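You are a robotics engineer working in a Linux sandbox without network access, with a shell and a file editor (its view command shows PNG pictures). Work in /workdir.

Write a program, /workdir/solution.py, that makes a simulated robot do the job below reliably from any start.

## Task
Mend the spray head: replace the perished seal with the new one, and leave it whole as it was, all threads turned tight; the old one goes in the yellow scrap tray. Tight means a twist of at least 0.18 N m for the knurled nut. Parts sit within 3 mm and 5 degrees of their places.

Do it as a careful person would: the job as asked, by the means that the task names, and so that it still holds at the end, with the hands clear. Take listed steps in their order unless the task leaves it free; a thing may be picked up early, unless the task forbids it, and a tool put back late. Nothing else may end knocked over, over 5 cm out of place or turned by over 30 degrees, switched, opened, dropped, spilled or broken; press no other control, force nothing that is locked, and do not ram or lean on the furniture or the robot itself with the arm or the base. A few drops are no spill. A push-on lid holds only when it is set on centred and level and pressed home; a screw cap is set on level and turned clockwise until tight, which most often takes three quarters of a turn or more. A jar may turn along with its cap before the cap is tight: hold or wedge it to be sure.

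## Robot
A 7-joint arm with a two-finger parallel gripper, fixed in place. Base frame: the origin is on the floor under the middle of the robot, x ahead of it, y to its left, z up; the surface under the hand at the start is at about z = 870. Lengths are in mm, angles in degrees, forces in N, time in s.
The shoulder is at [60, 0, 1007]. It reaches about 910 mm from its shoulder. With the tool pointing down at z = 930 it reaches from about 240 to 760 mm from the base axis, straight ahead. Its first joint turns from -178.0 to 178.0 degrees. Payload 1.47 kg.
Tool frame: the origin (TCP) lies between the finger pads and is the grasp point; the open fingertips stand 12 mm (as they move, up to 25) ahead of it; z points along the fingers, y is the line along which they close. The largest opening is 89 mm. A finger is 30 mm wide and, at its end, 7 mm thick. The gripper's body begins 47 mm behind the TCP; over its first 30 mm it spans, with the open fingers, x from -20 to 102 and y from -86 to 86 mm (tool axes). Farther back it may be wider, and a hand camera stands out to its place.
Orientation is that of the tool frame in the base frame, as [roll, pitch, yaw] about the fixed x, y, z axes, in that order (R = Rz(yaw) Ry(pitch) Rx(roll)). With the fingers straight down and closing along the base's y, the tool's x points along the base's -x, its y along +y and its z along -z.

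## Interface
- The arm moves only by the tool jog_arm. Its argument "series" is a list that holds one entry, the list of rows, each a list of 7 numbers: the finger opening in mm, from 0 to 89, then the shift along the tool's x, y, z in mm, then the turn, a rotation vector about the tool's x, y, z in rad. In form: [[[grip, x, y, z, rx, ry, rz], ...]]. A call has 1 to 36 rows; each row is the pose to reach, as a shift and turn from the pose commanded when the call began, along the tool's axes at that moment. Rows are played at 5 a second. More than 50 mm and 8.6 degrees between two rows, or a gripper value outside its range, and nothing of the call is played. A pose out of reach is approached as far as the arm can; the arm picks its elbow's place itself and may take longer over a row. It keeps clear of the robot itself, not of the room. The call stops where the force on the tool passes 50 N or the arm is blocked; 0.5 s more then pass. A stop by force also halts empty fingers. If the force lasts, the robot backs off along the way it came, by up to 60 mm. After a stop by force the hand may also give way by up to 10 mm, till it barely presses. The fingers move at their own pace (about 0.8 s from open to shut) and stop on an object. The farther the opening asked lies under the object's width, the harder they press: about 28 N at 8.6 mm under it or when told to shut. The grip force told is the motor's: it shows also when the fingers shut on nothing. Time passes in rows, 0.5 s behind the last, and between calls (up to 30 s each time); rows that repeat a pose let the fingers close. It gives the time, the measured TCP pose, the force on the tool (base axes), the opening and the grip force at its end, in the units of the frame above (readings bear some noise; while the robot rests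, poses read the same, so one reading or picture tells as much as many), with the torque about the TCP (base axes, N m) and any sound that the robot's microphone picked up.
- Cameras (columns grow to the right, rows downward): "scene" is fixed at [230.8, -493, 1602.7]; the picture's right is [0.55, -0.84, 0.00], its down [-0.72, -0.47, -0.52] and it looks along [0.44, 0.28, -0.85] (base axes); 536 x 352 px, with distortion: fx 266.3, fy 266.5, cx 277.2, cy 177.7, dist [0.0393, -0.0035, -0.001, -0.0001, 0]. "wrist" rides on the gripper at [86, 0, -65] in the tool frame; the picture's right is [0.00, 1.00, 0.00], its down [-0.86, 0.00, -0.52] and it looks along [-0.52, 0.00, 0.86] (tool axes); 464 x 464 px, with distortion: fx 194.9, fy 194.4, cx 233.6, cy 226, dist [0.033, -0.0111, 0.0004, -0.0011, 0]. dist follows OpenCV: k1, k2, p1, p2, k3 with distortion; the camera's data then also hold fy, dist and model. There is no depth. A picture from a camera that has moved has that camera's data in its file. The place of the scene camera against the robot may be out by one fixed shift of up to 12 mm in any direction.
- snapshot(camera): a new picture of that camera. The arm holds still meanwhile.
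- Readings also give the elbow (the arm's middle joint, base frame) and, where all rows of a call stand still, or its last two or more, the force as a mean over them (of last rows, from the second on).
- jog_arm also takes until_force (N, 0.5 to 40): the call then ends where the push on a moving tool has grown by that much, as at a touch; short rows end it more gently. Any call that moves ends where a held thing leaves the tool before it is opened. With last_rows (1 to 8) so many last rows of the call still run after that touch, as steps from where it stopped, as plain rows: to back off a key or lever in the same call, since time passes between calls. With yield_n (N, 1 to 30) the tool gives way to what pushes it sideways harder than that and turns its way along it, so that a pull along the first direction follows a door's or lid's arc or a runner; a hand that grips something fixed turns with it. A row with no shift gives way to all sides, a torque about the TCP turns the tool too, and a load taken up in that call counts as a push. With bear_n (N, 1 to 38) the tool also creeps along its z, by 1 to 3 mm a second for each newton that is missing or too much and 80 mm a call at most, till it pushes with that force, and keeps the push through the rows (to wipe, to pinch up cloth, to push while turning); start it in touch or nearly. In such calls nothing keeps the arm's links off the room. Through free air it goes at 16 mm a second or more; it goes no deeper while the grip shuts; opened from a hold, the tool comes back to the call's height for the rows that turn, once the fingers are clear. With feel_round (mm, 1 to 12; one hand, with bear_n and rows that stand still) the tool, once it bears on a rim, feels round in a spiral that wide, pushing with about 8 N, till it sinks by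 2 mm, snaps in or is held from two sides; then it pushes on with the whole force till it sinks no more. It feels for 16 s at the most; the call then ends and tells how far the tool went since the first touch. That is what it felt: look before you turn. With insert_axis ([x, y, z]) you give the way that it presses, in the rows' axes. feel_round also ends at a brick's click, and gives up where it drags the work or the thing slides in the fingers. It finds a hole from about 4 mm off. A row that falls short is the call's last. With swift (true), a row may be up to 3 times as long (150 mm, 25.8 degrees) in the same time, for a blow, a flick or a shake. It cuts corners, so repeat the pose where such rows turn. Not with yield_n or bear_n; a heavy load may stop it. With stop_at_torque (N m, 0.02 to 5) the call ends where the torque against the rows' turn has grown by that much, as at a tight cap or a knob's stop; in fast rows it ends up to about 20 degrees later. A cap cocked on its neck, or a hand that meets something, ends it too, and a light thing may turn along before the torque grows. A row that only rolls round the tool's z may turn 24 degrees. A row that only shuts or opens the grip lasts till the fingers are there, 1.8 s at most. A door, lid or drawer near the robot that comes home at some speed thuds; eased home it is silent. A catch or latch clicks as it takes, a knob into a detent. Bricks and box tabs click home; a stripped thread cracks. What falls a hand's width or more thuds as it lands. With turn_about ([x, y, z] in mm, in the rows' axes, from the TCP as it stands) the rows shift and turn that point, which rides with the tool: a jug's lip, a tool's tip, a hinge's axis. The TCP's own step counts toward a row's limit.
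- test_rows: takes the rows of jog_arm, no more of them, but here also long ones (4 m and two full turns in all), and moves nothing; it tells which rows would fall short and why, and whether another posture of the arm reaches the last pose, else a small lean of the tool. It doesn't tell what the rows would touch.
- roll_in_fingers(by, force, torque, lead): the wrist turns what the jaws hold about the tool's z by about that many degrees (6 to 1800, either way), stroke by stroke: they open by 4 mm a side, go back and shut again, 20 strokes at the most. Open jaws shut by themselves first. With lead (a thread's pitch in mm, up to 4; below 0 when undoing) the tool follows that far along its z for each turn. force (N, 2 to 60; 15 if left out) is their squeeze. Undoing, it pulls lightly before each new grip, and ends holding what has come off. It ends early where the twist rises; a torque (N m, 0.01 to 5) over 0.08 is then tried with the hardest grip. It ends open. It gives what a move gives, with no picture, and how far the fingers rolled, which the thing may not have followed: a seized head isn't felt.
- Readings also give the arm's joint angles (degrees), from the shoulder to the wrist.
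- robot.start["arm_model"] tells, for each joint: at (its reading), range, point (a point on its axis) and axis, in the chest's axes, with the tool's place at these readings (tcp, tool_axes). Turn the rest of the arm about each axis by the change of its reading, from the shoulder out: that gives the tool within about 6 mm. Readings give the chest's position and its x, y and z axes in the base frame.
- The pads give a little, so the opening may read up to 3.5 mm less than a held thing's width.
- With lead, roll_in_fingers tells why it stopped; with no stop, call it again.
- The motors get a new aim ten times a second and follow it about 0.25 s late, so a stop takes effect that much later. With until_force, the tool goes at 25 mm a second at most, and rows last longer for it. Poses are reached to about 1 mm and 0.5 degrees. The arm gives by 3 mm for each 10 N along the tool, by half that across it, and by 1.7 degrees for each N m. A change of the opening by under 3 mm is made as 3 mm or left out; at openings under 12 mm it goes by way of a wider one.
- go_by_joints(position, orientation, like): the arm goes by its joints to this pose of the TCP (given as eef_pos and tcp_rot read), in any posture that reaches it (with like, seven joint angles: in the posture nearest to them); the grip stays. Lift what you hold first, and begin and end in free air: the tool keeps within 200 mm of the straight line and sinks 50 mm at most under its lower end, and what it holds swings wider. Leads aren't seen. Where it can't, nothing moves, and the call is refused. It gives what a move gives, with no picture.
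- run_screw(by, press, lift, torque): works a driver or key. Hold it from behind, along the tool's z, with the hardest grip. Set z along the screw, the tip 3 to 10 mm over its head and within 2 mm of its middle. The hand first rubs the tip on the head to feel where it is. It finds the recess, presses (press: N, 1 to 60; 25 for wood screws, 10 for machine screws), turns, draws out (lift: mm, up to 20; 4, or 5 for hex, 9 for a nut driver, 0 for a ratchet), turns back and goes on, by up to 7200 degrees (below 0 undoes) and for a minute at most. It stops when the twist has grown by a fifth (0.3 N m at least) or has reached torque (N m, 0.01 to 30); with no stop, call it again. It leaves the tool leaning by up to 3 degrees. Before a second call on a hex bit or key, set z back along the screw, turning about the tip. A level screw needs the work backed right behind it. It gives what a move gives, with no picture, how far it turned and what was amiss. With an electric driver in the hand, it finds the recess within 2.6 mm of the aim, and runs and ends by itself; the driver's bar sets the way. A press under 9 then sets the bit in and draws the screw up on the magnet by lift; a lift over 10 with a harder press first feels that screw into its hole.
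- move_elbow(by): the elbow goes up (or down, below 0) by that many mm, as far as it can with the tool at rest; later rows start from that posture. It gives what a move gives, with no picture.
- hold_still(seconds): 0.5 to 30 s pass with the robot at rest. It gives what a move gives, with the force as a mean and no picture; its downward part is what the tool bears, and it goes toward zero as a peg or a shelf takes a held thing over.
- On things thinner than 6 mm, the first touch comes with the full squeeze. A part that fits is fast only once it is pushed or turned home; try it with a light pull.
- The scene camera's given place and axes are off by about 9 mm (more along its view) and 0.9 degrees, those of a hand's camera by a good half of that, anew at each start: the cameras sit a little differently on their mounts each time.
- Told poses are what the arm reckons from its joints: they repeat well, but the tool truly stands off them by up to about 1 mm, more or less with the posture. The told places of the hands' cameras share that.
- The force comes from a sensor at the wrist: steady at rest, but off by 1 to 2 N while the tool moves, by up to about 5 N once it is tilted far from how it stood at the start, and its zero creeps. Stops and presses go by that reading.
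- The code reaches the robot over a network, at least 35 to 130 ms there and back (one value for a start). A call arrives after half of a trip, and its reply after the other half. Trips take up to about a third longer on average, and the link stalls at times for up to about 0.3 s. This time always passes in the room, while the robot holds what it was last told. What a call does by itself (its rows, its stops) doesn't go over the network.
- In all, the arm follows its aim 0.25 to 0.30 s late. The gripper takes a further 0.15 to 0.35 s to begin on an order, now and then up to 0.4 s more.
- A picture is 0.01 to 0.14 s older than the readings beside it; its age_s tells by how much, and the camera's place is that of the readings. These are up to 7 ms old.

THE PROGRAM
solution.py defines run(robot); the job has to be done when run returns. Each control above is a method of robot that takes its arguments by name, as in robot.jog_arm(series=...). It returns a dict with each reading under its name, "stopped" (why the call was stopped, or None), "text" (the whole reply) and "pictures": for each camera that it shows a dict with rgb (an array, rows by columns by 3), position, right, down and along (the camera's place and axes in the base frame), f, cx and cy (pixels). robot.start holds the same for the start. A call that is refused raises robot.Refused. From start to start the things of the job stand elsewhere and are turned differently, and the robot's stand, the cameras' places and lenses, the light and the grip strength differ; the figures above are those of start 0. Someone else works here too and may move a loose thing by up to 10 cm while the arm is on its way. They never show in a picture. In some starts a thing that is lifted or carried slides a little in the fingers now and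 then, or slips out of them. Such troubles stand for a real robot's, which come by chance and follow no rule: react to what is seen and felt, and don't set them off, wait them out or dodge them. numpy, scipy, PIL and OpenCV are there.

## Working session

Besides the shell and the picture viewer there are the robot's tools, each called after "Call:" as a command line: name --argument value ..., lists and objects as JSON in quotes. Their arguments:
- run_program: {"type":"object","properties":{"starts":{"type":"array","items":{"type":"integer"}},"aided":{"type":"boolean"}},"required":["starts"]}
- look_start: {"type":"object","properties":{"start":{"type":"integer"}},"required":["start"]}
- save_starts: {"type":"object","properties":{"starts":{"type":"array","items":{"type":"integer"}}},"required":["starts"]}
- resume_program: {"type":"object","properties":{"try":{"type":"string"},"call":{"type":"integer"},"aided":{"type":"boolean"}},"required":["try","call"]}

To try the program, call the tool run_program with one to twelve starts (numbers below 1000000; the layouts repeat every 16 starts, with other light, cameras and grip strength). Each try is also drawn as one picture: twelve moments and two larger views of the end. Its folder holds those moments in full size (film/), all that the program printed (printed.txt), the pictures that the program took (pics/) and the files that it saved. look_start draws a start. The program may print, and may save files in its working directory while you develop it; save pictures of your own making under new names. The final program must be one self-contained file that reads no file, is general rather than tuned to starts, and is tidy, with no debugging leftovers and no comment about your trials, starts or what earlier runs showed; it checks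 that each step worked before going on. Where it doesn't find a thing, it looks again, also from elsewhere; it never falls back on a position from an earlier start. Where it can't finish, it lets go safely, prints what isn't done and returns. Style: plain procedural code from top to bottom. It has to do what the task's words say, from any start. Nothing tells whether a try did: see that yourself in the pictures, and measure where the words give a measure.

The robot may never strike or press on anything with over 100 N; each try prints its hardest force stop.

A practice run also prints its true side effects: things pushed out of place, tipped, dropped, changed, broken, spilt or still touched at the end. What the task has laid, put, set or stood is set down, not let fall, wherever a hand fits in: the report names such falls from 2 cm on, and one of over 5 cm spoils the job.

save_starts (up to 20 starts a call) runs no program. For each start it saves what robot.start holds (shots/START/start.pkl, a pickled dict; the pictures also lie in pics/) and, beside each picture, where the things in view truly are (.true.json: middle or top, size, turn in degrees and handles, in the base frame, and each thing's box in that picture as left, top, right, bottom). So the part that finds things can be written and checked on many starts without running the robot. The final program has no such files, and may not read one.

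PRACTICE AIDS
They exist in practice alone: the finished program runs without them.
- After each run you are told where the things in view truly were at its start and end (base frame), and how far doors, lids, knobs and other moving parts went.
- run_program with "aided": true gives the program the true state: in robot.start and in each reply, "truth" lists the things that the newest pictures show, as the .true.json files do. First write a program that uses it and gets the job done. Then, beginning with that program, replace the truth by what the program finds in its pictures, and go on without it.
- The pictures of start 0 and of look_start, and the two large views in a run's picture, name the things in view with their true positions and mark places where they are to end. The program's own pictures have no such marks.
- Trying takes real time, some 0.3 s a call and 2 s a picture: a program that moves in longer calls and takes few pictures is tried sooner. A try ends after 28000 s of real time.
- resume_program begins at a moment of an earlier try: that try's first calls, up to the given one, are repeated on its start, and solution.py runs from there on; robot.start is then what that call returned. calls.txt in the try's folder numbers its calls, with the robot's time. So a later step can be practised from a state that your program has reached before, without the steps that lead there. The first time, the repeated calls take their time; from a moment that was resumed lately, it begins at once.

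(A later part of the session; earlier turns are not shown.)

View /workdir/view/w0.png

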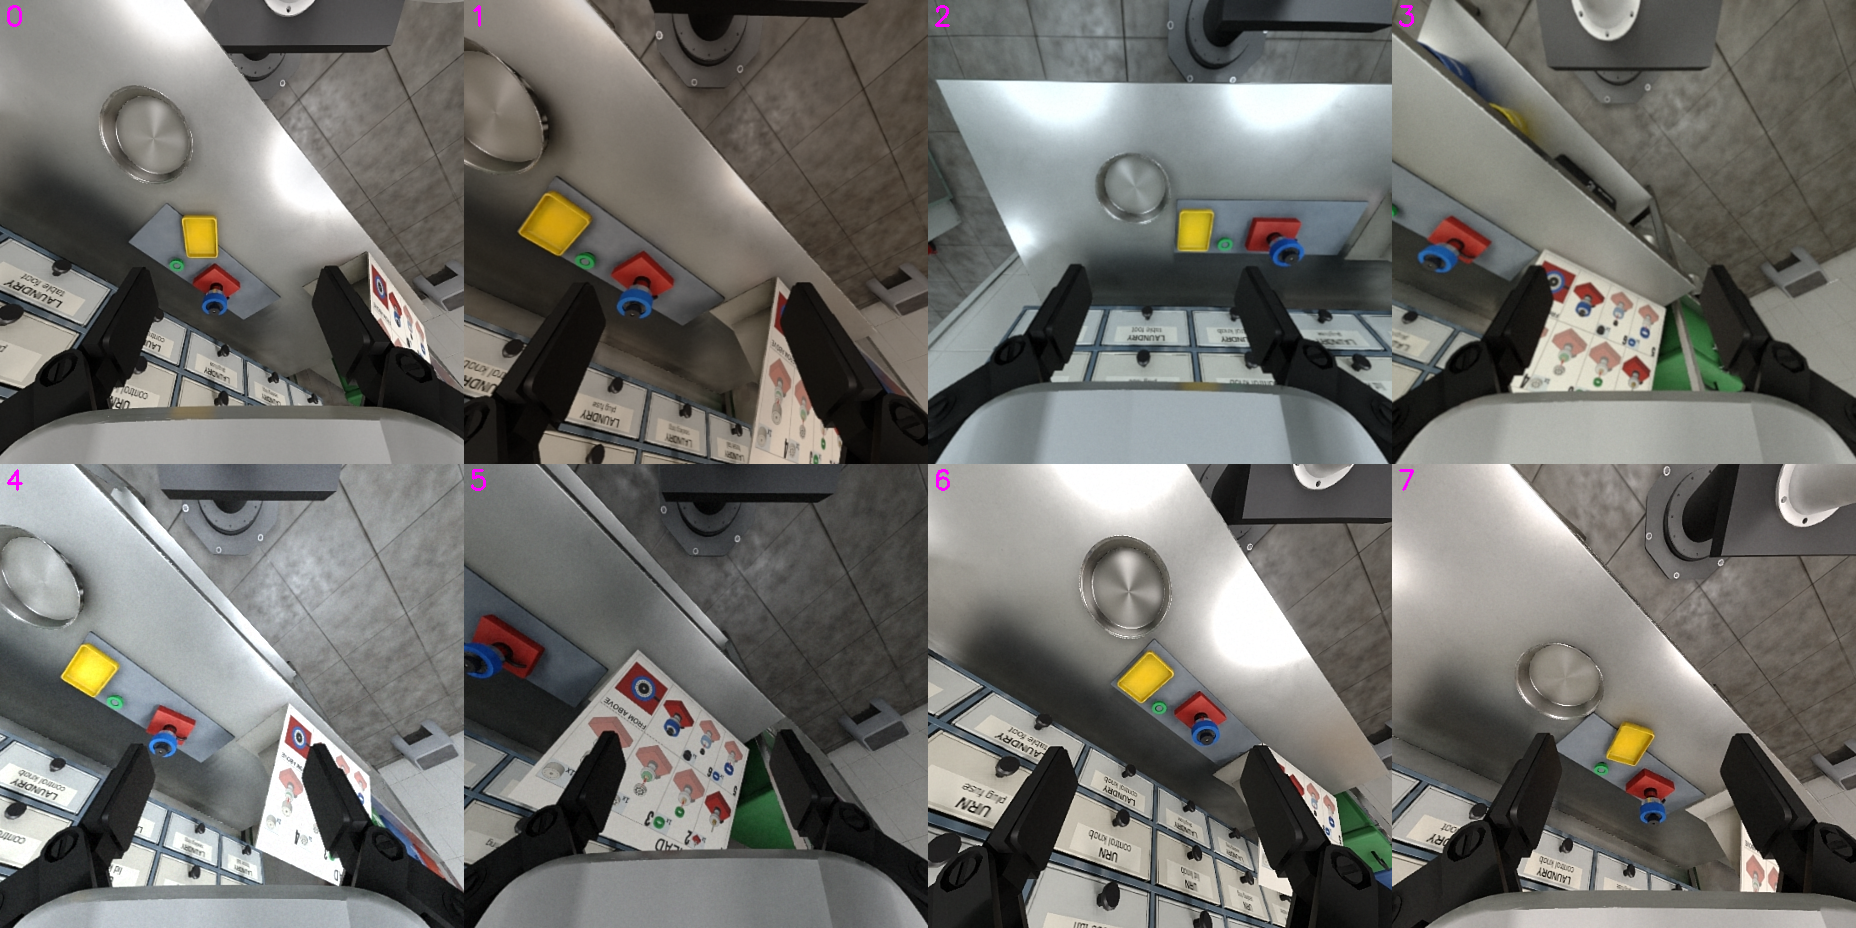

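View /workdir/view/w1.png

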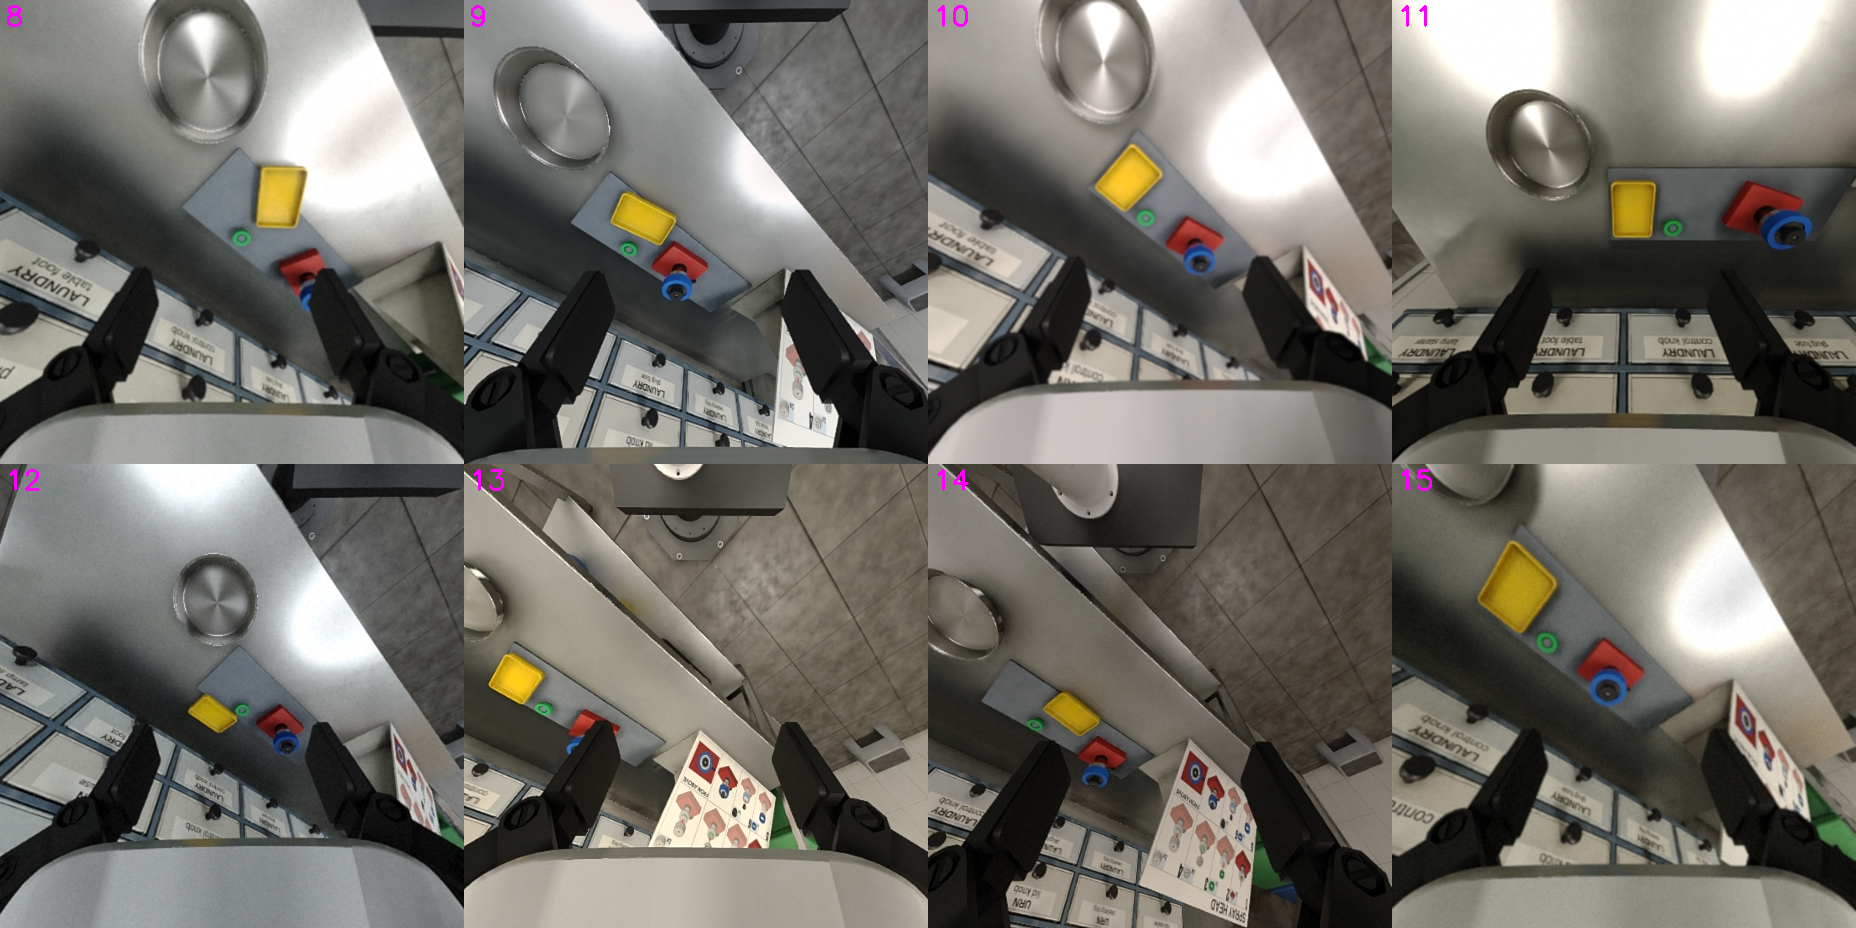

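View /workdir/view/s.png

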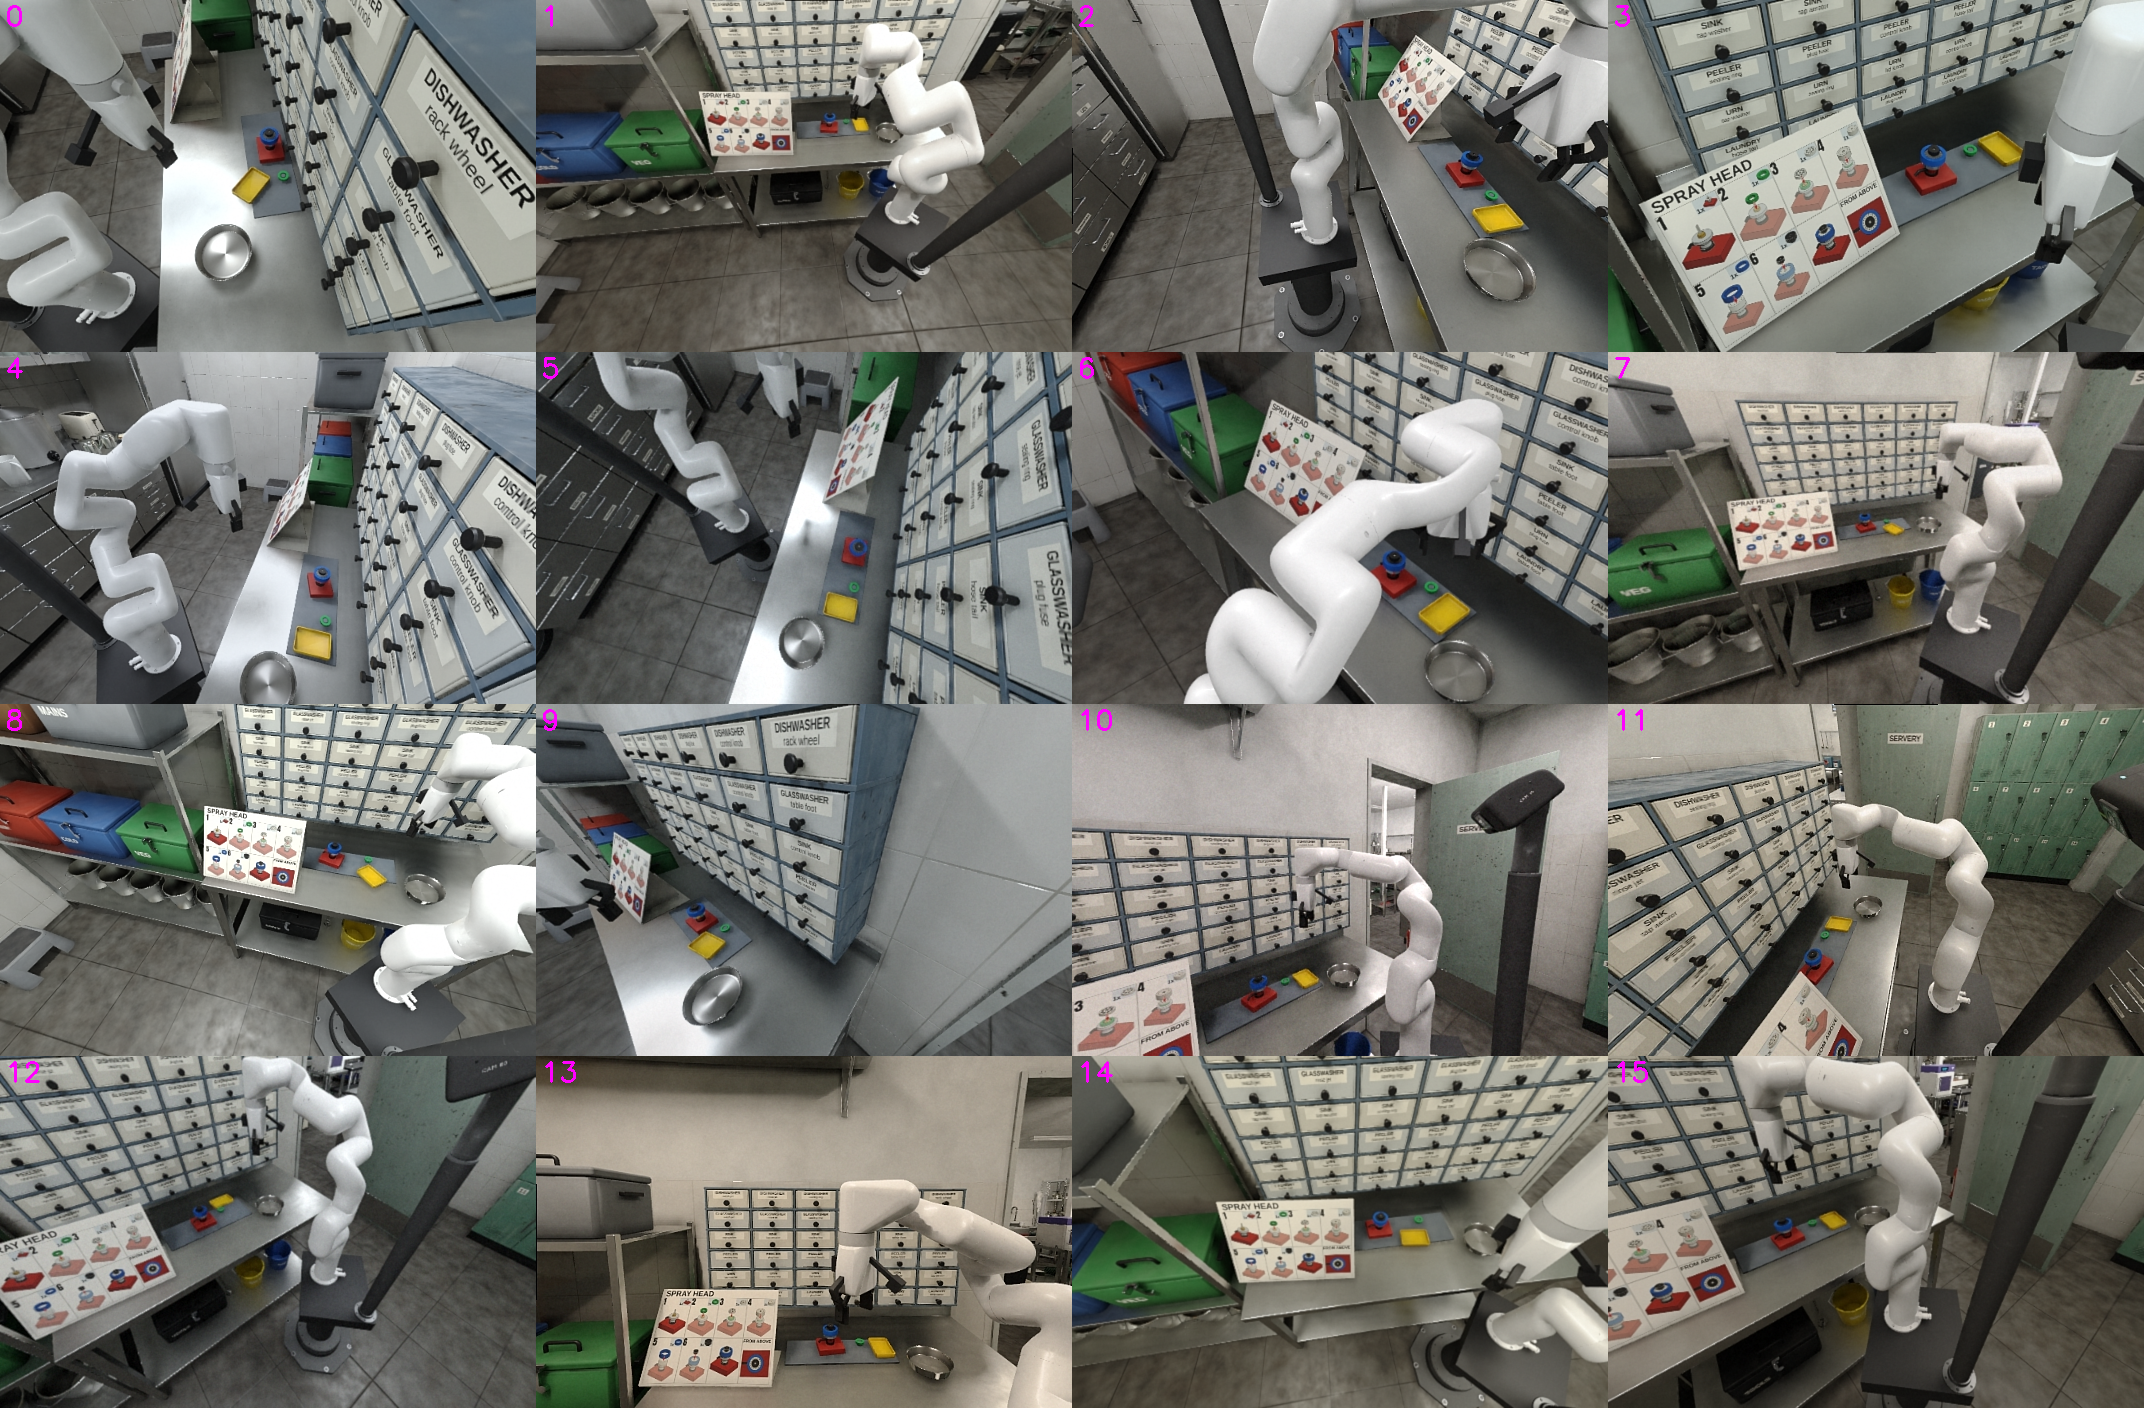

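```bash
cd /workdir; cat > dev/geo.py <<'E'
import pickle,json,numpy as np,cv2,sys
for s in range(16):
    th={}
    for c in('wrist','scene'):
        for t in json.load(open(f'shots/{s}/pics/000_{c}.true.json'))['things']: th[t['name']]=t
    dr=[t for n,t in th.items() if 'drawer' in n]
    seal=np.array(th['new seal']['centre'][:2])
    yaw=np.radians(th['new seal']['yaw']); a=np.array([np.cos(yaw),np.sin(yaw)]); n=np.array([a[1],-a[0]])
    f=lambda p:(int(round((np.array(p[:2])-seal)@a)),int(round((np.array(p[:2])-seal)@n)),p[2])
    print(s,'n',n.round(2),'robot',f([0,0,0]),'head',f(th['spray head']['centre']),th['spray head']['yaw']-th['new seal']['yaw'],'tray',f(th['yellow scrap tray']['top']),(th['yellow scrap tray']['yaw']-th['new seal']['yaw'])%180, 'dish',f(th['steel parts dish']['centre']) if 'steel parts dish' in th else None,'board',f(th['repair board']['centre']) if 'repair board' in th else None, 'leaf',f(th['spray head leaflet']['centre']) if 'spray head leaflet' in th else None)
    print('     ',sorted(set(f(t['handles'][0]) for t in dr)), [f(t['centre']) for t in dr][:1])
d=pickle.load(open('shots/3/start.pkl','rb'))['pictures']['scene']['rgb']
cv2.imwrite('view/a.png',cv2.resize(d[100:350,20:440],None,fx=4,fy=4,interpolation=cv2.INTER_CUBIC)[...,::-1])
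E
python3 dev/geo.py
```

```text
0 n [-0.68  0.73] robot (278, 597, 0) head (-116, 25, 926.0) 0.0 tray (14, 105, 882.0) 46.0 dish (214, 199, 891.0) board None leaf None
      [(-3, -10, 1026.0), (-3, -10, 1110.0), (-3, -10, 1196.0), (-3, -10, 1280.0), (176, -16, 1110.0), (176, -16, 1196.0), (176, -16, 1280.0)] [(-8, -114, 1200.0)]
1 n [-0.71  0.71] robot (212, 590, 0) head (-108, 42, 926.0) -10.0 tray (77, 35, 882.0) 0.0 dish (212, 140, 891.0) board (-88, 35, 882.0) leaf None
      [] []
2 n [-1. -0.] robot (-88, 590, 0) head (-104, 27, 926.0) -1.0 tray (77, 35, 882.0) 0.0 dish (212, 140, 891.0) board (-88, 35, 882.0) leaf None
      [(2, -76, 1026.0), (2, -76, 1110.0), (2, -76, 1196.0), (182, -76, 1026.0), (182, -76, 1110.0), (362, -76, 1110.0)] [(182, -180, 1115.0)]
3 n [-0.71  0.71] robot (-37, 640, 0) head (-144, 25, 926.0) -6.0 tray (78, 35, 882.0) 0.0 dish None board None leaf None
      [] []
4 n [-0.71  0.71] robot (212, 590, 0) head (-139, 30, 926.0) 14.0 tray (77, 35, 882.0) 0.0 dish None board (-88, 35, 882.0) leaf None
      [] []
5 n [-0.71  0.71] robot (-138, 640, 0) head (-132, 23, 926.0) 2.0 tray (77, 35, 882.0) 0.0 dish None board None leaf (-520, 90, 1003.0)
      [] []
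6 n [-0.71  0.71] robot (162, 590, 0) head (-88, 55, 926.0) 0.0 tray (76, 35, 882.0) 0.0 dish (212, 140, 891.0) board None leaf None
      [(2, -76, 1110.0), (2, -76, 1196.0), (2, -76, 1280.0), (182, -76, 1026.0), (182, -76, 1110.0), (182, -76, 1196.0), (182, -76, 1280.0)] [(182, -180, 1200.0)]
7 n [-0.71  0.71] robot (162, 689, 0) head (-139, 35, 926.0) 10.0 tray (9, 105, 882.0) 23.0 dish (211, 139, 891.0) board None leaf None
      [] []
8 n [-0.71  0.71] robot (162, 540, 0) head (-168, 33, 926.0) -15.0 tray (12, 103, 882.0) 44.0 dish (212, 140, 891.0) board None leaf None
      [(1, -76, 1026.0), (1, -76, 1110.0), (1, -76, 1196.0), (182, -76, 1026.0), (182, -76, 1110.0), (182, -76, 1196.0), (182, -76, 1280.0)] [(182, -180, 1115.0)]
9 n [-0.71  0.71] robot (262, 540, 0) head (-111, 40, 926.0) 4.0 tray (20, 81, 882.0) 103.0 dish (211, 141, 891.0) board (-88, 35, 882.0) leaf None
      [(2, -76, 1026.0), (2, -76, 1110.0), (2, -76, 1196.0), (2, -76, 1280.0), (182, -76, 1110.0), (182, -76, 1196.0)] [(1, -180, 1200.0)]
10 n [-0.71  0.71] robot (262, 540, 0) head (-118, 32, 926.0) 14.0 tray (76, 35, 882.0) 0.0 dish (211, 141, 891.0) board (-88, 35, 882.0) leaf None
      [(2, -76, 1026.0), (2, -76, 1110.0), (2, -76, 1196.0), (2, -76, 1280.0), (182, -76, 1110.0), (182, -76, 1196.0), (182, -76, 1280.0)] [(1, -180, 1200.0)]
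11 n [-1. -0.] robot (-88, 590, 0) head (-153, 35, 926.0) -17.0 tray (77, 35, 882.0) 0.0 dish (212, 140, 891.0) board None leaf None
      [(2, -76, 1026.0), (2, -76, 1110.0), (2, -76, 1196.0), (2, -76, 1280.0), (182, -76, 1026.0), (182, -76, 1110.0), (182, -76, 1196.0)] [(2, -180, 1115.0)]
12 n [-0.71  0.71] robot (262, 590, 0) head (-111, 33, 926.0) -1.0 tray (40, -66, 879.0) 91.0 dish (211, 139, 891.0) board None leaf None
      [(1, -76, 1110.0), (1, -76, 1196.0), (1, -76, 1280.0), (182, -76, 1026.0), (182, -76, 1110.0), (182, -76, 1196.0), (182, -76, 1280.0), (362, -76, 1196.0)] [(182, -180, 1200.0)]
13 n [-0.71  0.71] robot (162, 640, 0) head (-124, 23, 926.0) 7.0 tray (77, 35, 882.0) 0.0 dish None board None leaf None
      [] []
14 n [-0.71  0.71] robot (262, 490, 0) head (-182, 23, 926.0) 1.0 tray (-46, 88, 882.0) 83.0 dish None board None leaf None
      [] []
15 n [-0.71  0.71] robot (112, 540, 0) head (-117, 38, 926.0) 4.0 tray (76, 35, 882.0) 0.0 dish None board (-88, 35, 882.0) leaf None
      [(-178, -76, 1110.0), (-178, -76, 1196.0), (-178, -76, 1280.0), (2, -76, 1026.0), (2, -76, 1110.0), (2, -76, 1196.0), (2, -76, 1280.0)] [(1, -180, 1200.0)]
```

View /workdir/view/a.png

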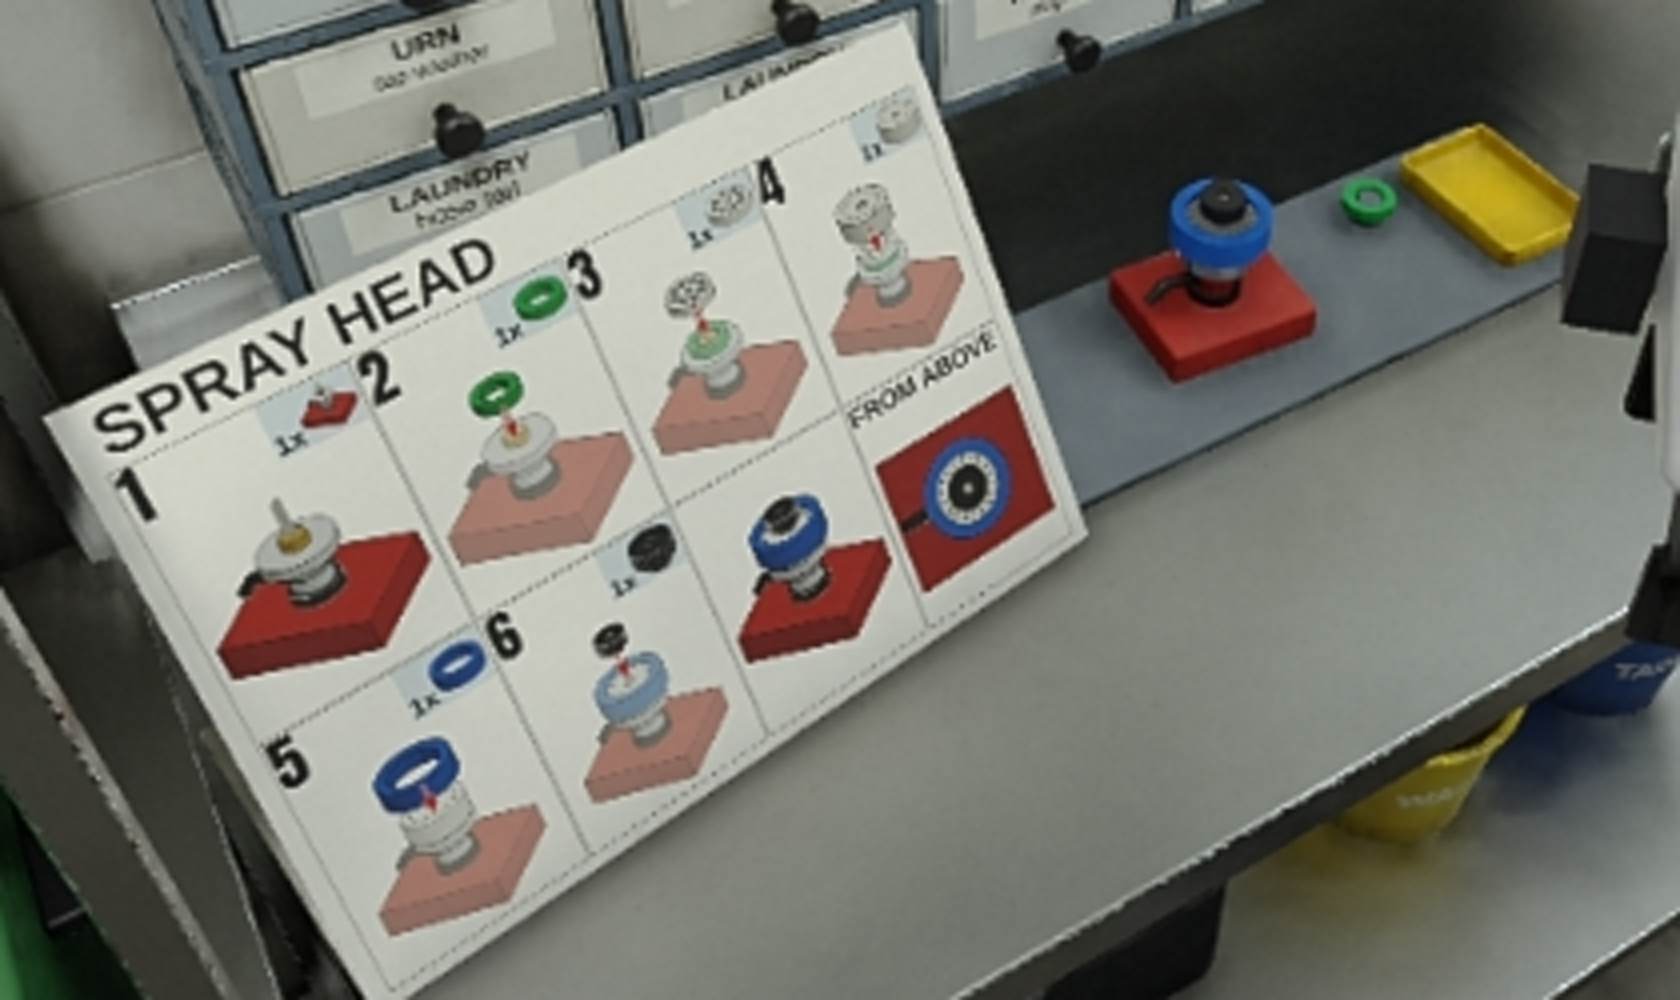

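Call:
save_starts --starts '[16,17,18,19,20,21,28,32,48,44,1000,1001,1002,1003,54321,999984]'

```text
shots/16: start.pkl, pics/000_scene.true.json, pics/000_wrist.true.json
shots/17: start.pkl, pics/000_scene.true.json, pics/000_wrist.true.json
shots/18: start.pkl, pics/000_scene.true.json, pics/000_wrist.true.json
shots/19: start.pkl, pics/000_scene.true.json, pics/000_wrist.true.json
shots/20: start.pkl, pics/000_scene.true.json, pics/000_wrist.true.json
shots/21: start.pkl, pics/000_scene.true.json, pics/000_wrist.true.json
shots/28: start.pkl, pics/000_scene.true.json, pics/000_wrist.true.json
shots/32: start.pkl, pics/000_scene.true.json, pics/000_wrist.true.json
shots/48: start.pkl, pics/000_scene.true.json, pics/000_wrist.true.json
shots/44: start.pkl, pics/000_scene.true.json, pics/000_wrist.true.json
shots/1000: start.pkl, pics/000_scene.true.json, pics/000_wrist.true.json
shots/1001: start.pkl, pics/000_scene.true.json, pics/000_wrist.true.json
shots/1002: start.pkl, pics/000_scene.true.json, pics/000_wrist.true.json
shots/1003: start.pkl, pics/000_scene.true.json, pics/000_wrist.true.json
shots/54321: start.pkl, pics/000_scene.true.json, pics/000_wrist.true.json
shots/999984: start.pkl, pics/000_scene.true.json, pics/000_wrist.true.json
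```

```bash
cd /workdir; cat > dev/geo2.py <<'E'
import pickle,json,numpy as np,cv2,sys,os
from scipy.spatial.transform import Rotation as Ro
np.set_printoptions(suppress=True,linewidth=200)
for s in sorted(map(int,os.listdir('shots')),key=lambda s:(s%16,s)):
    d=pickle.load(open(f'shots/{s}/start.pkl','rb'))
    th={}
    for c in('wrist','scene'):
        for t in json.load(open(f'shots/{s}/pics/000_{c}.true.json'))['things']: th[t['name']]=t
    R=Ro.from_euler('xyz',d['tcp_rot'],degrees=True).as_matrix();w=d['pictures']['wrist']
    print(s%16,s,(R.T@(w['position']-d['eef_pos'])).round(0),(R.T@w['along']).round(2),w['f'],w['cx'],w['cy'],w['dist'][:2],w['rgb'].shape[0],th['spray head']['centre'][:2],th['spray head']['yaw'],th['new seal']['centre'][:2],th['yellow scrap tray']['top'],d['eef_pos'])
E
python3 dev/geo2.py
```

```text
0 0 [ 86.   1. -65.] [-0.52 -0.    0.86] 194.9 233.6 226.0 [ 0.033  -0.0111] 464 [678.0, -150.0] -137.0 [610.0, -247.0] [528.0, -180.0, 882.0] [358.8, -104.1, 1203.7]
0 16 [ 86.   1. -65.] [-0.52 -0.    0.86] 194.9 233.6 226.0 [ 0.033  -0.0111] 464 [678.0, -150.0] -137.0 [610.0, -247.0] [528.0, -180.0, 882.0] [297.0, -255.5, 1203.2]
0 32 [ 85.  -0. -65.] [-0.52 -0.    0.86] 194.9 233.6 226.0 [ 0.033  -0.0111] 464 [678.0, -150.0] -137.0 [610.0, -247.0] [528.0, -180.0, 882.0] [400.2, -128.2, 1220.5]
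0 48 [ 86.  -1. -65.] [-0.52  0.    0.86] 194.9 233.6 226.0 [ 0.033  -0.0111] 464 [678.0, -150.0] -137.0 [610.0, -247.0] [528.0, -180.0, 882.0] [476.8, 239.9, 1128.8]
0 999984 [ 87.  -1. -65.] [-0.52  0.    0.86] 194.9 233.6 226.0 [ 0.033  -0.0111] 464 [678.0, -150.0] -137.0 [610.0, -247.0] [528.0, -180.0, 882.0] [377.2, -67.2, 1183.6]
1 1 [ 86.   0. -65.] [-0.52 -0.    0.86] 194.9 233.6 226.0 [ 0.033  -0.0111] 464 [614.0, -161.0] -145.0 [567.0, -267.0] [488.0, -297.0, 882.0] [388.0, -55.4, 1137.5]
1 17 [ 86.  -1. -64.] [-0.52  0.    0.86] 194.9 233.6 226.0 [ 0.033  -0.0111] 464 [614.0, -161.0] -145.0 [567.0, -267.0] [488.0, -297.0, 882.0] [355.1, -78.1, 1136.0]
1 54321 [ 87.   1. -64.] [-0.52  0.    0.86] 194.9 233.6 226.0 [ 0.033  -0.0111] 464 [614.0, -161.0] -145.0 [567.0, -267.0] [488.0, -297.0, 882.0] [296.0, 122.8, 1175.1]
2 2 [ 86.  -0. -64.] [-0.52  0.    0.86] 194.9 233.6 226.0 [ 0.033  -0.0111] 464 [563.0, 16.0] -91.0 [590.0, -88.0] [555.0, -165.0, 882.0] [396.2, -240.4, 1206.9]
2 18 [ 86.  -1. -64.] [-0.52  0.    0.86] 194.9 233.6 226.0 [ 0.033  -0.0111] 464 [563.0, 16.0] -91.0 [590.0, -88.0] [555.0, -165.0, 882.0] [330.2, 167.2, 1222.9]
3 3 [ 86.  -0. -64.] [-0.52 -0.    0.85] 194.9 233.6 226.0 [ 0.033  -0.0111] 464 [510.0, -359.0] -141.0 [426.0, -479.0] [346.0, -509.0, 882.0] [318.3, 35.7, 1208.2]
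3 19 [ 86.   1. -65.] [-0.52  0.    0.86] 194.9 233.6 226.0 [ 0.033  -0.0111] 464 [510.0, -359.0] -141.0 [426.0, -479.0] [346.0, -509.0, 882.0] [104.9, -377.2, 1202.7]
4 4 [ 87.   0. -65.] [-0.52 -0.    0.86] 194.9 233.6 226.0 [ 0.033  -0.0111] 464 [644.0, -148.0] -121.0 [567.0, -267.0] [488.0, -297.0, 882.0] [391.4, 9.9, 1215.2]
4 20 [ 86.   1. -64.] [-0.52  0.    0.86] 194.9 233.6 226.0 [ 0.033  -0.0111] 464 [644.0, -148.0] -121.0 [567.0, -267.0] [488.0, -297.0, 882.0] [316.6, -306.3, 1142.8]
5 5 [ 87.   0. -65.] [-0.52 -0.    0.86] 194.9 233.6 226.0 [ 0.033  -0.0111] 464 [432.0, -441.0] -133.0 [355.0, -550.0] [276.0, -580.0, 882.0] [386.9, -63.6, 1211.8]
5 21 [ 86.  -0. -65.] [-0.52  0.    0.86] 194.9 233.6 226.0 [ 0.033  -0.0111] 464 [432.0, -441.0] -133.0 [355.0, -550.0] [276.0, -580.0, 882.0] [65.5, -377.7, 1127.6]
6 6 [ 87.   1. -64.] [-0.52 -0.    0.86] 194.9 233.6 226.0 [ 0.033  -0.0111] 464 [555.0, -202.0] -135.0 [532.0, -303.0] [453.0, -332.0, 882.0] [337.8, -297.8, 1215.2]
7 7 [ 86.   0. -65.] [-0.52  0.    0.86] 194.9 233.6 226.0 [ 0.033  -0.0111] 464 [675.0, -250.0] -125.0 [602.0, -373.0] [521.0, -305.0, 882.0] [270.0, -301.1, 1140.6]
8 8 [ 87.  -0. -64.] [-0.52  0.    0.86] 194.9 233.6 226.0 [ 0.033  -0.0111] 464 [591.0, -125.0] -150.0 [496.0, -267.0] [415.0, -203.0, 882.0] [366.7, -282.0, 1139.3]
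8 1000 [ 87.   1. -64.] [-0.52 -0.    0.85] 194.9 233.6 226.0 [ 0.033  -0.0111] 464 [591.0, -125.0] -150.0 [496.0, -267.0] [415.0, -203.0, 882.0] [400.8, -211.5, 1175.7]
9 9 [ 87.   0. -65.] [-0.52 -0.    0.86] 194.9 233.6 226.0 [ 0.033  -0.0111] 464 [617.0, -90.0] -131.0 [567.0, -197.0] [496.0, -154.0, 882.0] [388.2, -46.3, 1171.4]
9 1001 [ 86.   0. -65.] [-0.52 -0.    0.86] 194.9 233.6 226.0 [ 0.033  -0.0111] 464 [617.0, -90.0] -131.0 [567.0, -197.0] [496.0, -154.0, 882.0] [282.9, -317.8, 1175.0]
10 10 [ 87.  -1. -64.] [-0.52 -0.    0.86] 194.9 233.6 226.0 [ 0.033  -0.0111] 464 [628.0, -91.0] -121.0 [567.0, -197.0] [488.0, -226.0, 882.0] [452.3, -163.6, 1179.0]
10 1002 [ 87.  -0. -65.] [-0.52 -0.    0.86] 194.9 233.6 226.0 [ 0.033  -0.0111] 464 [628.0, -91.0] -121.0 [567.0, -197.0] [488.0, -226.0, 882.0] [425.7, 53.1, 1181.3]
11 11 [ 87.  -0. -65.] [-0.52 -0.    0.86] 194.9 233.6 226.0 [ 0.033  -0.0111] 464 [555.0, 65.0] -107.0 [590.0, -88.0] [555.0, -165.0, 882.0] [479.5, -174.8, 1147.8]
11 1003 [ 87.  -1. -65.] [-0.52 -0.    0.86] 194.9 233.6 226.0 [ 0.033  -0.0111] 464 [555.0, 65.0] -107.0 [590.0, -88.0] [555.0, -165.0, 882.0] [378.9, 56.1, 1137.8]
12 12 [ 85.   0. -65.] [-0.52  0.    0.86] 194.9 233.6 226.0 [ 0.033  -0.0111] 464 [657.0, -130.0] -136.0 [602.0, -232.0] [621.0, -307.0, 879.0] [390.3, -254.4, 1220.3]
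12 28 [ 86.  -1. -65.] [-0.52  0.    0.85] 194.9 233.6 226.0 [ 0.033  -0.0111] 464 [657.0, -130.0] -136.0 [602.0, -232.0] [621.0, -307.0, 879.0] [349.8, 111.1, 1237.6]
12 44 [ 86.  -0. -64.] [-0.52  0.    0.86] 194.9 233.6 226.0 [ 0.033  -0.0111] 464 [657.0, -130.0] -136.0 [602.0, -232.0] [621.0, -307.0, 879.0] [372.3, -210.7, 1173.4]
13 13 [ 87.  -0. -64.] [-0.52 -0.    0.86] 194.9 233.6 226.0 [ 0.033  -0.0111] 464 [638.0, -234.0] -128.0 [567.0, -338.0] [488.0, -368.0, 882.0] [354.9, 39.8, 1216.0]
14 14 [ 87.  -0. -65.] [-0.52 -0.    0.86] 194.9 233.6 226.0 [ 0.033  -0.0111] 464 [644.0, -16.0] -134.0 [532.0, -161.0] [502.0, -66.0, 882.0] [287.9, 141.0, 1204.5]
15 15 [ 86.  -1. -64.] [-0.52 -0.    0.86] 194.9 233.6 226.0 [ 0.033  -0.0111] 464 [517.0, -193.0] -131.0 [461.0, -303.0] [382.0, -332.0, 882.0] [438.7, -165.3, 1167.4]
```

```bash
cd /workdir; cat > dev/lib0.py <<'E'
import numpy as np, cv2, pickle, json
from scipy.spatial.transform import Rotation as Ro
np.set_printoptions(suppress=True,precision=2,linewidth=200)
class S: pass
G=S()
def init(robot):
    G.robot=robot; G.last=robot.start; G.grip=89.0; G.n=0; G.truth={}
    tr(robot.start)
def tr(r):
    t=r.get('truth')
    if t:
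        if isinstance(t,dict): t=t.get('things',t)
        for x in t: G.truth[x['name']]=x
def pose(r=None):
    r=r or G.last
    return np.array(r['eef_pos'],float),Ro.from_euler('xyz',r['tcp_rot'],degrees=True).as_matrix()
def down(yaw,tilt=0):
    # yaw: heading of the camera side (tool x); tilt>0 leans the hand towards the camera side
    return Ro.from_euler('z',yaw,degrees=True).as_matrix()@Ro.from_euler('y',tilt,degrees=True).as_matrix()@np.diag([1.,-1,-1])
def show(tag,r):
    print(tag,'t',r['t'],'p',r['eef_pos'],r['tcp_rot'],'F',r['ft_force'],'T',r['wrist_torque'],'gap',r['finger_gap'],r['grip_force'],'stop',r['stopped'],{k:v for k,v in r.items() if k not in('t','eef_pos','tcp_rot','ft_force','wrist_torque','finger_gap','grip_force','stopped','text','pictures','truth','joint angles','elbow','chest position','chest axes','scene','wrist','arm_model')})
def call(name,tag='',**k):
    r=getattr(G.robot,name)(**k); G.last=r; tr(r); show(name+' '+tag,r); return r
def move(p=None,R=None,grip=None,step=35,astep=7,hold=0,tag='',**k):
    p0,R0=pose()
    p=p0 if p is None else np.array(p,float); R=R0 if R is None else R
    if grip is not None: G.grip=grip
    d=R0.T@(p-p0); w=Ro.from_matrix(R0.T@R).as_rotvec()
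    n=int(max(1,np.ceil(np.linalg.norm(d)/step),np.ceil(np.degrees(np.linalg.norm(w))/astep)))
    rows=[[G.grip,*(d*i/n),*(w*i/n)] for i in range(1,n+1)]
    rows+= [rows[-1]]*hold
    return call('jog_arm',tag,series=[[list(map(float,r)) for r in rows]],**k)
def snap(name,cam='wrist'):
    r=G.robot.snapshot(camera=cam); tr(r)
    pic=r['pictures'][cam]
    d=dict(pic); d['eef_pos']=r.get('eef_pos',G.last['eef_pos']); d['tcp_rot']=r.get('tcp_rot',G.last['tcp_rot']); d['gap']=G.last['finger_gap']; d['truth']=dict(G.truth)
    pickle.dump(d,open(f'x_{name}.pkl','wb'))
    return r
E
cat > dev/e1.py <<'E'
def run(robot):
    init(robot)
    print(robot.start['truth'] if not G.truth else list(G.truth))
    h=np.array(G.truth['spray head']['centre'],float); s=np.array(G.truth['new seal']['centre'],float)
    R=down(180)
    r=move([h[0]-60,h[1],1130],R)
    print(r['text']); print(r.keys(), list(r['pictures']))
    r=snap('a0'); print(r['text']); print(r.keys())
    move([h[0]-10,h[1],1030],R); snap('a1'); snap('a1s','scene')
    move([h[0],h[1],1005],R); snap('a2')
    for g in (60,30,15,0):
        move([h[0],h[1],1030],R,grip=g,hold=3); snap(f'g{g}')
    move([h[0]-60,h[1],980],down(180,35),grip=89); snap('a3'); snap('a3s','scene')
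    move([h[0]-60,h[1],1030],down(180,20))
    move([s[0]-20,s[1],1030],down(180,0))
    move([s[0]-10,s[1],940],down(180,0)); snap('a4')
    move([s[0]-50,s[1],925],down(180,35)); snap('a5')
    move([s[0]-150,s[1],1100],down(180,0))
    move([330,330,1100],down(180,20));snap('a6')
    move([370,400,1030],down(180,20));snap('a7')
E
cat dev/lib0.py dev/e1.py > solution.py
cat > dev/v.py <<'E'
import sys,pickle,cv2,numpy as np,glob
# v.py out rundir scale cols name[:x0,y0,x1,y1]...
out,d,sc,cols=sys.argv[1],sys.argv[2],float(sys.argv[3]),int(sys.argv[4])
ims=[]
for a in sys.argv[5:]:
    n,*c=a.split(':')
    f=glob.glob(f'{d}/**/x_{n}.pkl',recursive=True)
    im=pickle.load(open(f[0],'rb'))['rgb'] if f else cv2.imread(glob.glob(f'{d}/**/{n}*.png',recursive=True)[0])[...,::-1]
    if c: x0,y0,x1,y1=map(int,c[0].split(',')); im=im[y0:y1,x0:x1]
    im=cv2.resize(np.ascontiguousarray(im),None,fx=sc,fy=sc,interpolation=cv2.INTER_CUBIC); cv2.putText(im,n,(3,16),0,0.55,(255,0,255),1); ims.append(im)
H=max(i.shape[0] for i in ims);W=max(i.shape[1] for i in ims)
ims=[np.pad(i,((0,H-i.shape[0]),(0,W-i.shape[1]),(0,0))) for i in ims]
while len(ims)%cols: ims.append(ims[0]*0)
cv2.imwrite(f'view/{out}.png',np.vstack([np.hstack(ims[i:i+cols]) for i in range(0,len(ims),cols)])[...,::-1])
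E
```

```text
(no output)
```

Call:
run_program --starts '[2]' --aided true

```text
start 2: the program ran to its end; ended at 26 s after 29 calls; force stops 0; side effects: none; picture: runs/004_start2/film.png
truly, at the start (base frame, mm): spray head middle [563.0, 16.0, 926.0], turned -91.0 degrees; new seal middle [590.0, -88.0, 891.0], turned -90.0 degrees; spray plate middle [563.0, 16.0, 950.0], turned -91.0 degrees; guard ring middle [563.0, 16.0, 955.0], turned -91.0 degrees; knurled nut middle [563.0, 16.0, 968.0], turned -91.0 degrees; yellow scrap tray top [555.0, -165.0, 882.0], turned -90.0 degrees; steel parts dish middle [450.0, -300.0, 891.0], turned -90.0 degrees; scrap tray middle [555.0, -165.0, 887.0], turned -90.0 degrees; urn plug fuse drawer middle [770.0, -270.0, 1115.0], slid to 0.0 (shut 0.0, open 135.0); peeler hose tail drawer middle [770.0, -90.0, 1200.0], slid to 0.0 (shut 0.0, open 135.0); urn control knob drawer middle [770.0, -90.0, 1115.0], slid to -0.0 (shut 0.0, open 135.0); laundry table foot drawer middle [770.0, -270.0, 1030.0], slid to 0.0 (shut 0.0, open 135.0); urn tap aerator drawer middle [770.0, -450.0, 1115.0], slid to 0.0 (shut 0.0, open 135.0); repair board middle [555.0, 0.0, 882.0], turned -90.0 degrees; laundry control knob drawer middle [770.0, -90.0, 1030.0], slid to 0.0 (shut 0.0, open 135.0)
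truly, at the end (base frame, mm): spray head middle [563.0, 16.0, 926.0], turned -91.0 degrees; new seal middle [590.0, -88.0, 891.0], turned -90.0 degrees; spray plate middle [563.0, 16.0, 950.0], turned -91.0 degrees; guard ring middle [563.0, 16.0, 955.0], turned -91.0 degrees; knurled nut middle [563.0, 16.0, 968.0], turned -91.0 degrees; yellow scrap tray top [555.0, -165.0, 882.0], turned -90.0 degrees; spray head leaflet middle [552.0, 451.0, 1003.0], turned -90.0 degrees; urn sealing ring drawer middle [770.0, 270.0, 1115.0], slid to 0.0 (shut 0.0, open 135.0); laundry sealing ring drawer middle [770.0, 270.0, 1030.0], slid to 0.0 (shut 0.0, open 135.0); urn tap washer drawer middle [770.0, 450.0, 1115.0], slid to 0.0 (shut 0.0, open 135.0); laundry hose tail drawer middle [770.0, 450.0, 1030.0], slid to 0.0 (shut 0.0, open 135.0)
truly, parts that move: urn plug fuse drawer slides from 0 (shut) to 135 (open) mm: 0 at the start, 0 to 0 on the way, 0 at the end; peeler hose tail drawer slides from 0 (shut) to 135 (open) mm: 0 at the start, 0 to 0 on the way, 0 at the end; urn control knob drawer slides from 0 (shut) to 135 (open) mm: -0 at the start, -0 to -0 on the way, -0 at the end; laundry table foot drawer slides from 0 (shut) to 135 (open) mm: 0 at the start, 0 to 0 on the way, 0 at the end; urn tap aerator drawer slides from 0 (shut) to 135 (open) mm: 0 at the start, 0 to 0 on the way, 0 at the end; laundry control knob drawer slides from 0 (shut) to 135 (open) mm: 0 at the start, 0 to 0 on the way, 0 at the end; urn lid knob drawer slides from 0 (shut) to 135 (open) mm: 0 at the start, 0 to 0 on the way, 0 at the end; peeler control knob drawer slides from 0 (shut) to 135 (open) mm: 0 at the start, 0 to 0 on the way, 0 at the end
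, 1030.5] [-179.9, 0.2, 179.9] F [-0.2, 0.2, -0.4] T [-0.03, -0.03, 0.0] gap 59.9 0.1 stop None {'mean force': [-0.29, -0.03, 0.2], "joints allow a turn about the tool's z of": [30.0, -350.0]}
jog_arm  t 8.2 p [563.2, 16.1, 1030.4] [179.9, -0.3, 179.9] F [-0.2, 0.0, 0.0] T [0.01, -0.04, -0.01] gap 30.0 0.0 stop None {'mean force': [-0.06, -0.03, -0.02], "joints allow a turn about the tool's z of": [30.0, -350.0]}
jog_arm  t 9.7 p [562.7, 15.6, 1028.7] [179.8, 0.3, -179.8] F [0.2, 0.0, 0.0] T [0.0, 0.02, 0.0] gap 14.8 0.0 stop None {'mean force': [-0.02, -0.07, 0.0], "joints allow a turn about the tool's z of": [30.0, -350.0]}
jog_arm  t 11.2 p [563.4, 16.3, 1030.5] [179.7, -0.2, -179.8] F [0.1, -0.2, -0.1] T [0.03, 0.01, 0.0] gap 0.0 22.0 stop None {'mean force': [0.06, -0.03, 0.0], "joints allow a turn about the tool's z of": [30.0, -350.0]}
jog_arm  t 13.1 p [502.7, 15.8, 980.5] [-179.9, 35.2, 179.7] F [0.1, 0.5, -0.3] T [-0.05, -0.03, -0.04] gap 88.5 0.1 stop None {"joints allow a turn about the tool's z of": [40.0, -360.0]}
jog_arm  t 14.6 p [503.5, 16.3, 1029.6] [-179.8, 20.1, -179.7] F [0.5, 0.2, 0.1] T [-0.03, 0.05, -0.01] gap 88.5 0.0 stop None {"joints allow a turn about the tool's z of": [40.0, -360.0]}
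jog_arm  t 16.0 p [569.8, -88.4, 1030.5] [179.8, -0.4, 179.9] F [0.3, 0.3, 0.3] T [-0.05, 0.02, 0.01] gap 88.5 0.1 stop None {"joints allow a turn about the tool's z of": [40.0, -340.0]}
jog_arm  t 17.4 p [580.0, -88.8, 939.2] [-179.6, 0.1, -179.9] F [0.1, 0.1, 0.5] T [-0.01, 0.01, 0.0] gap 88.5 0.1 stop None {"joints allow a turn about the tool's z of": [40.0, -340.0]}
jog_arm  t 19.1 p [540.2, -87.2, 925.1] [179.8, 35.2, 179.8] F [0.5, 0.2, 0.2] T [-0.02, 0.07, 0.0] gap 88.5 0.0 stop None {"joints allow a turn about the tool's z of": [60.0, -310.0]}
jog_arm  t 21.0 p [440.0, -88.7, 1100.3] [-179.8, 0.0, -180.0] F [0.0, -0.1, -0.5] T [0.01, 0.02, -0.02] gap 88.5 0.1 stop None {"joints allow a turn about the tool's z of": [70.0, -340.0]}
jog_arm  t 24.6 p [329.9, 330.6, 1102.3] [179.8, 19.8, 179.9] F [0.2, -0.5, 0.2] T [0.08, 0.04, 0.01] gap 88.5 0.1 stop None {"joints allow a turn about the tool's z of": [0.0, -50.0]}
jog_arm  t 25.8 p [340.6, 348.1, 1082.4] [179.9, 19.8, 179.9] F [-0.2, 0.4, -0.1] T [-0.05, -0.04, -0.01] gap 88.5 0.1 stop None {'out of reach, approached as far as the arm can': 'row 2 (row 2: joint 7 at its end (1 is at the shoulder); short by 26.0 mm and 0.0 degrees)', "joints allow a turn about the tool's z of": [0.0, -350.0]}
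```

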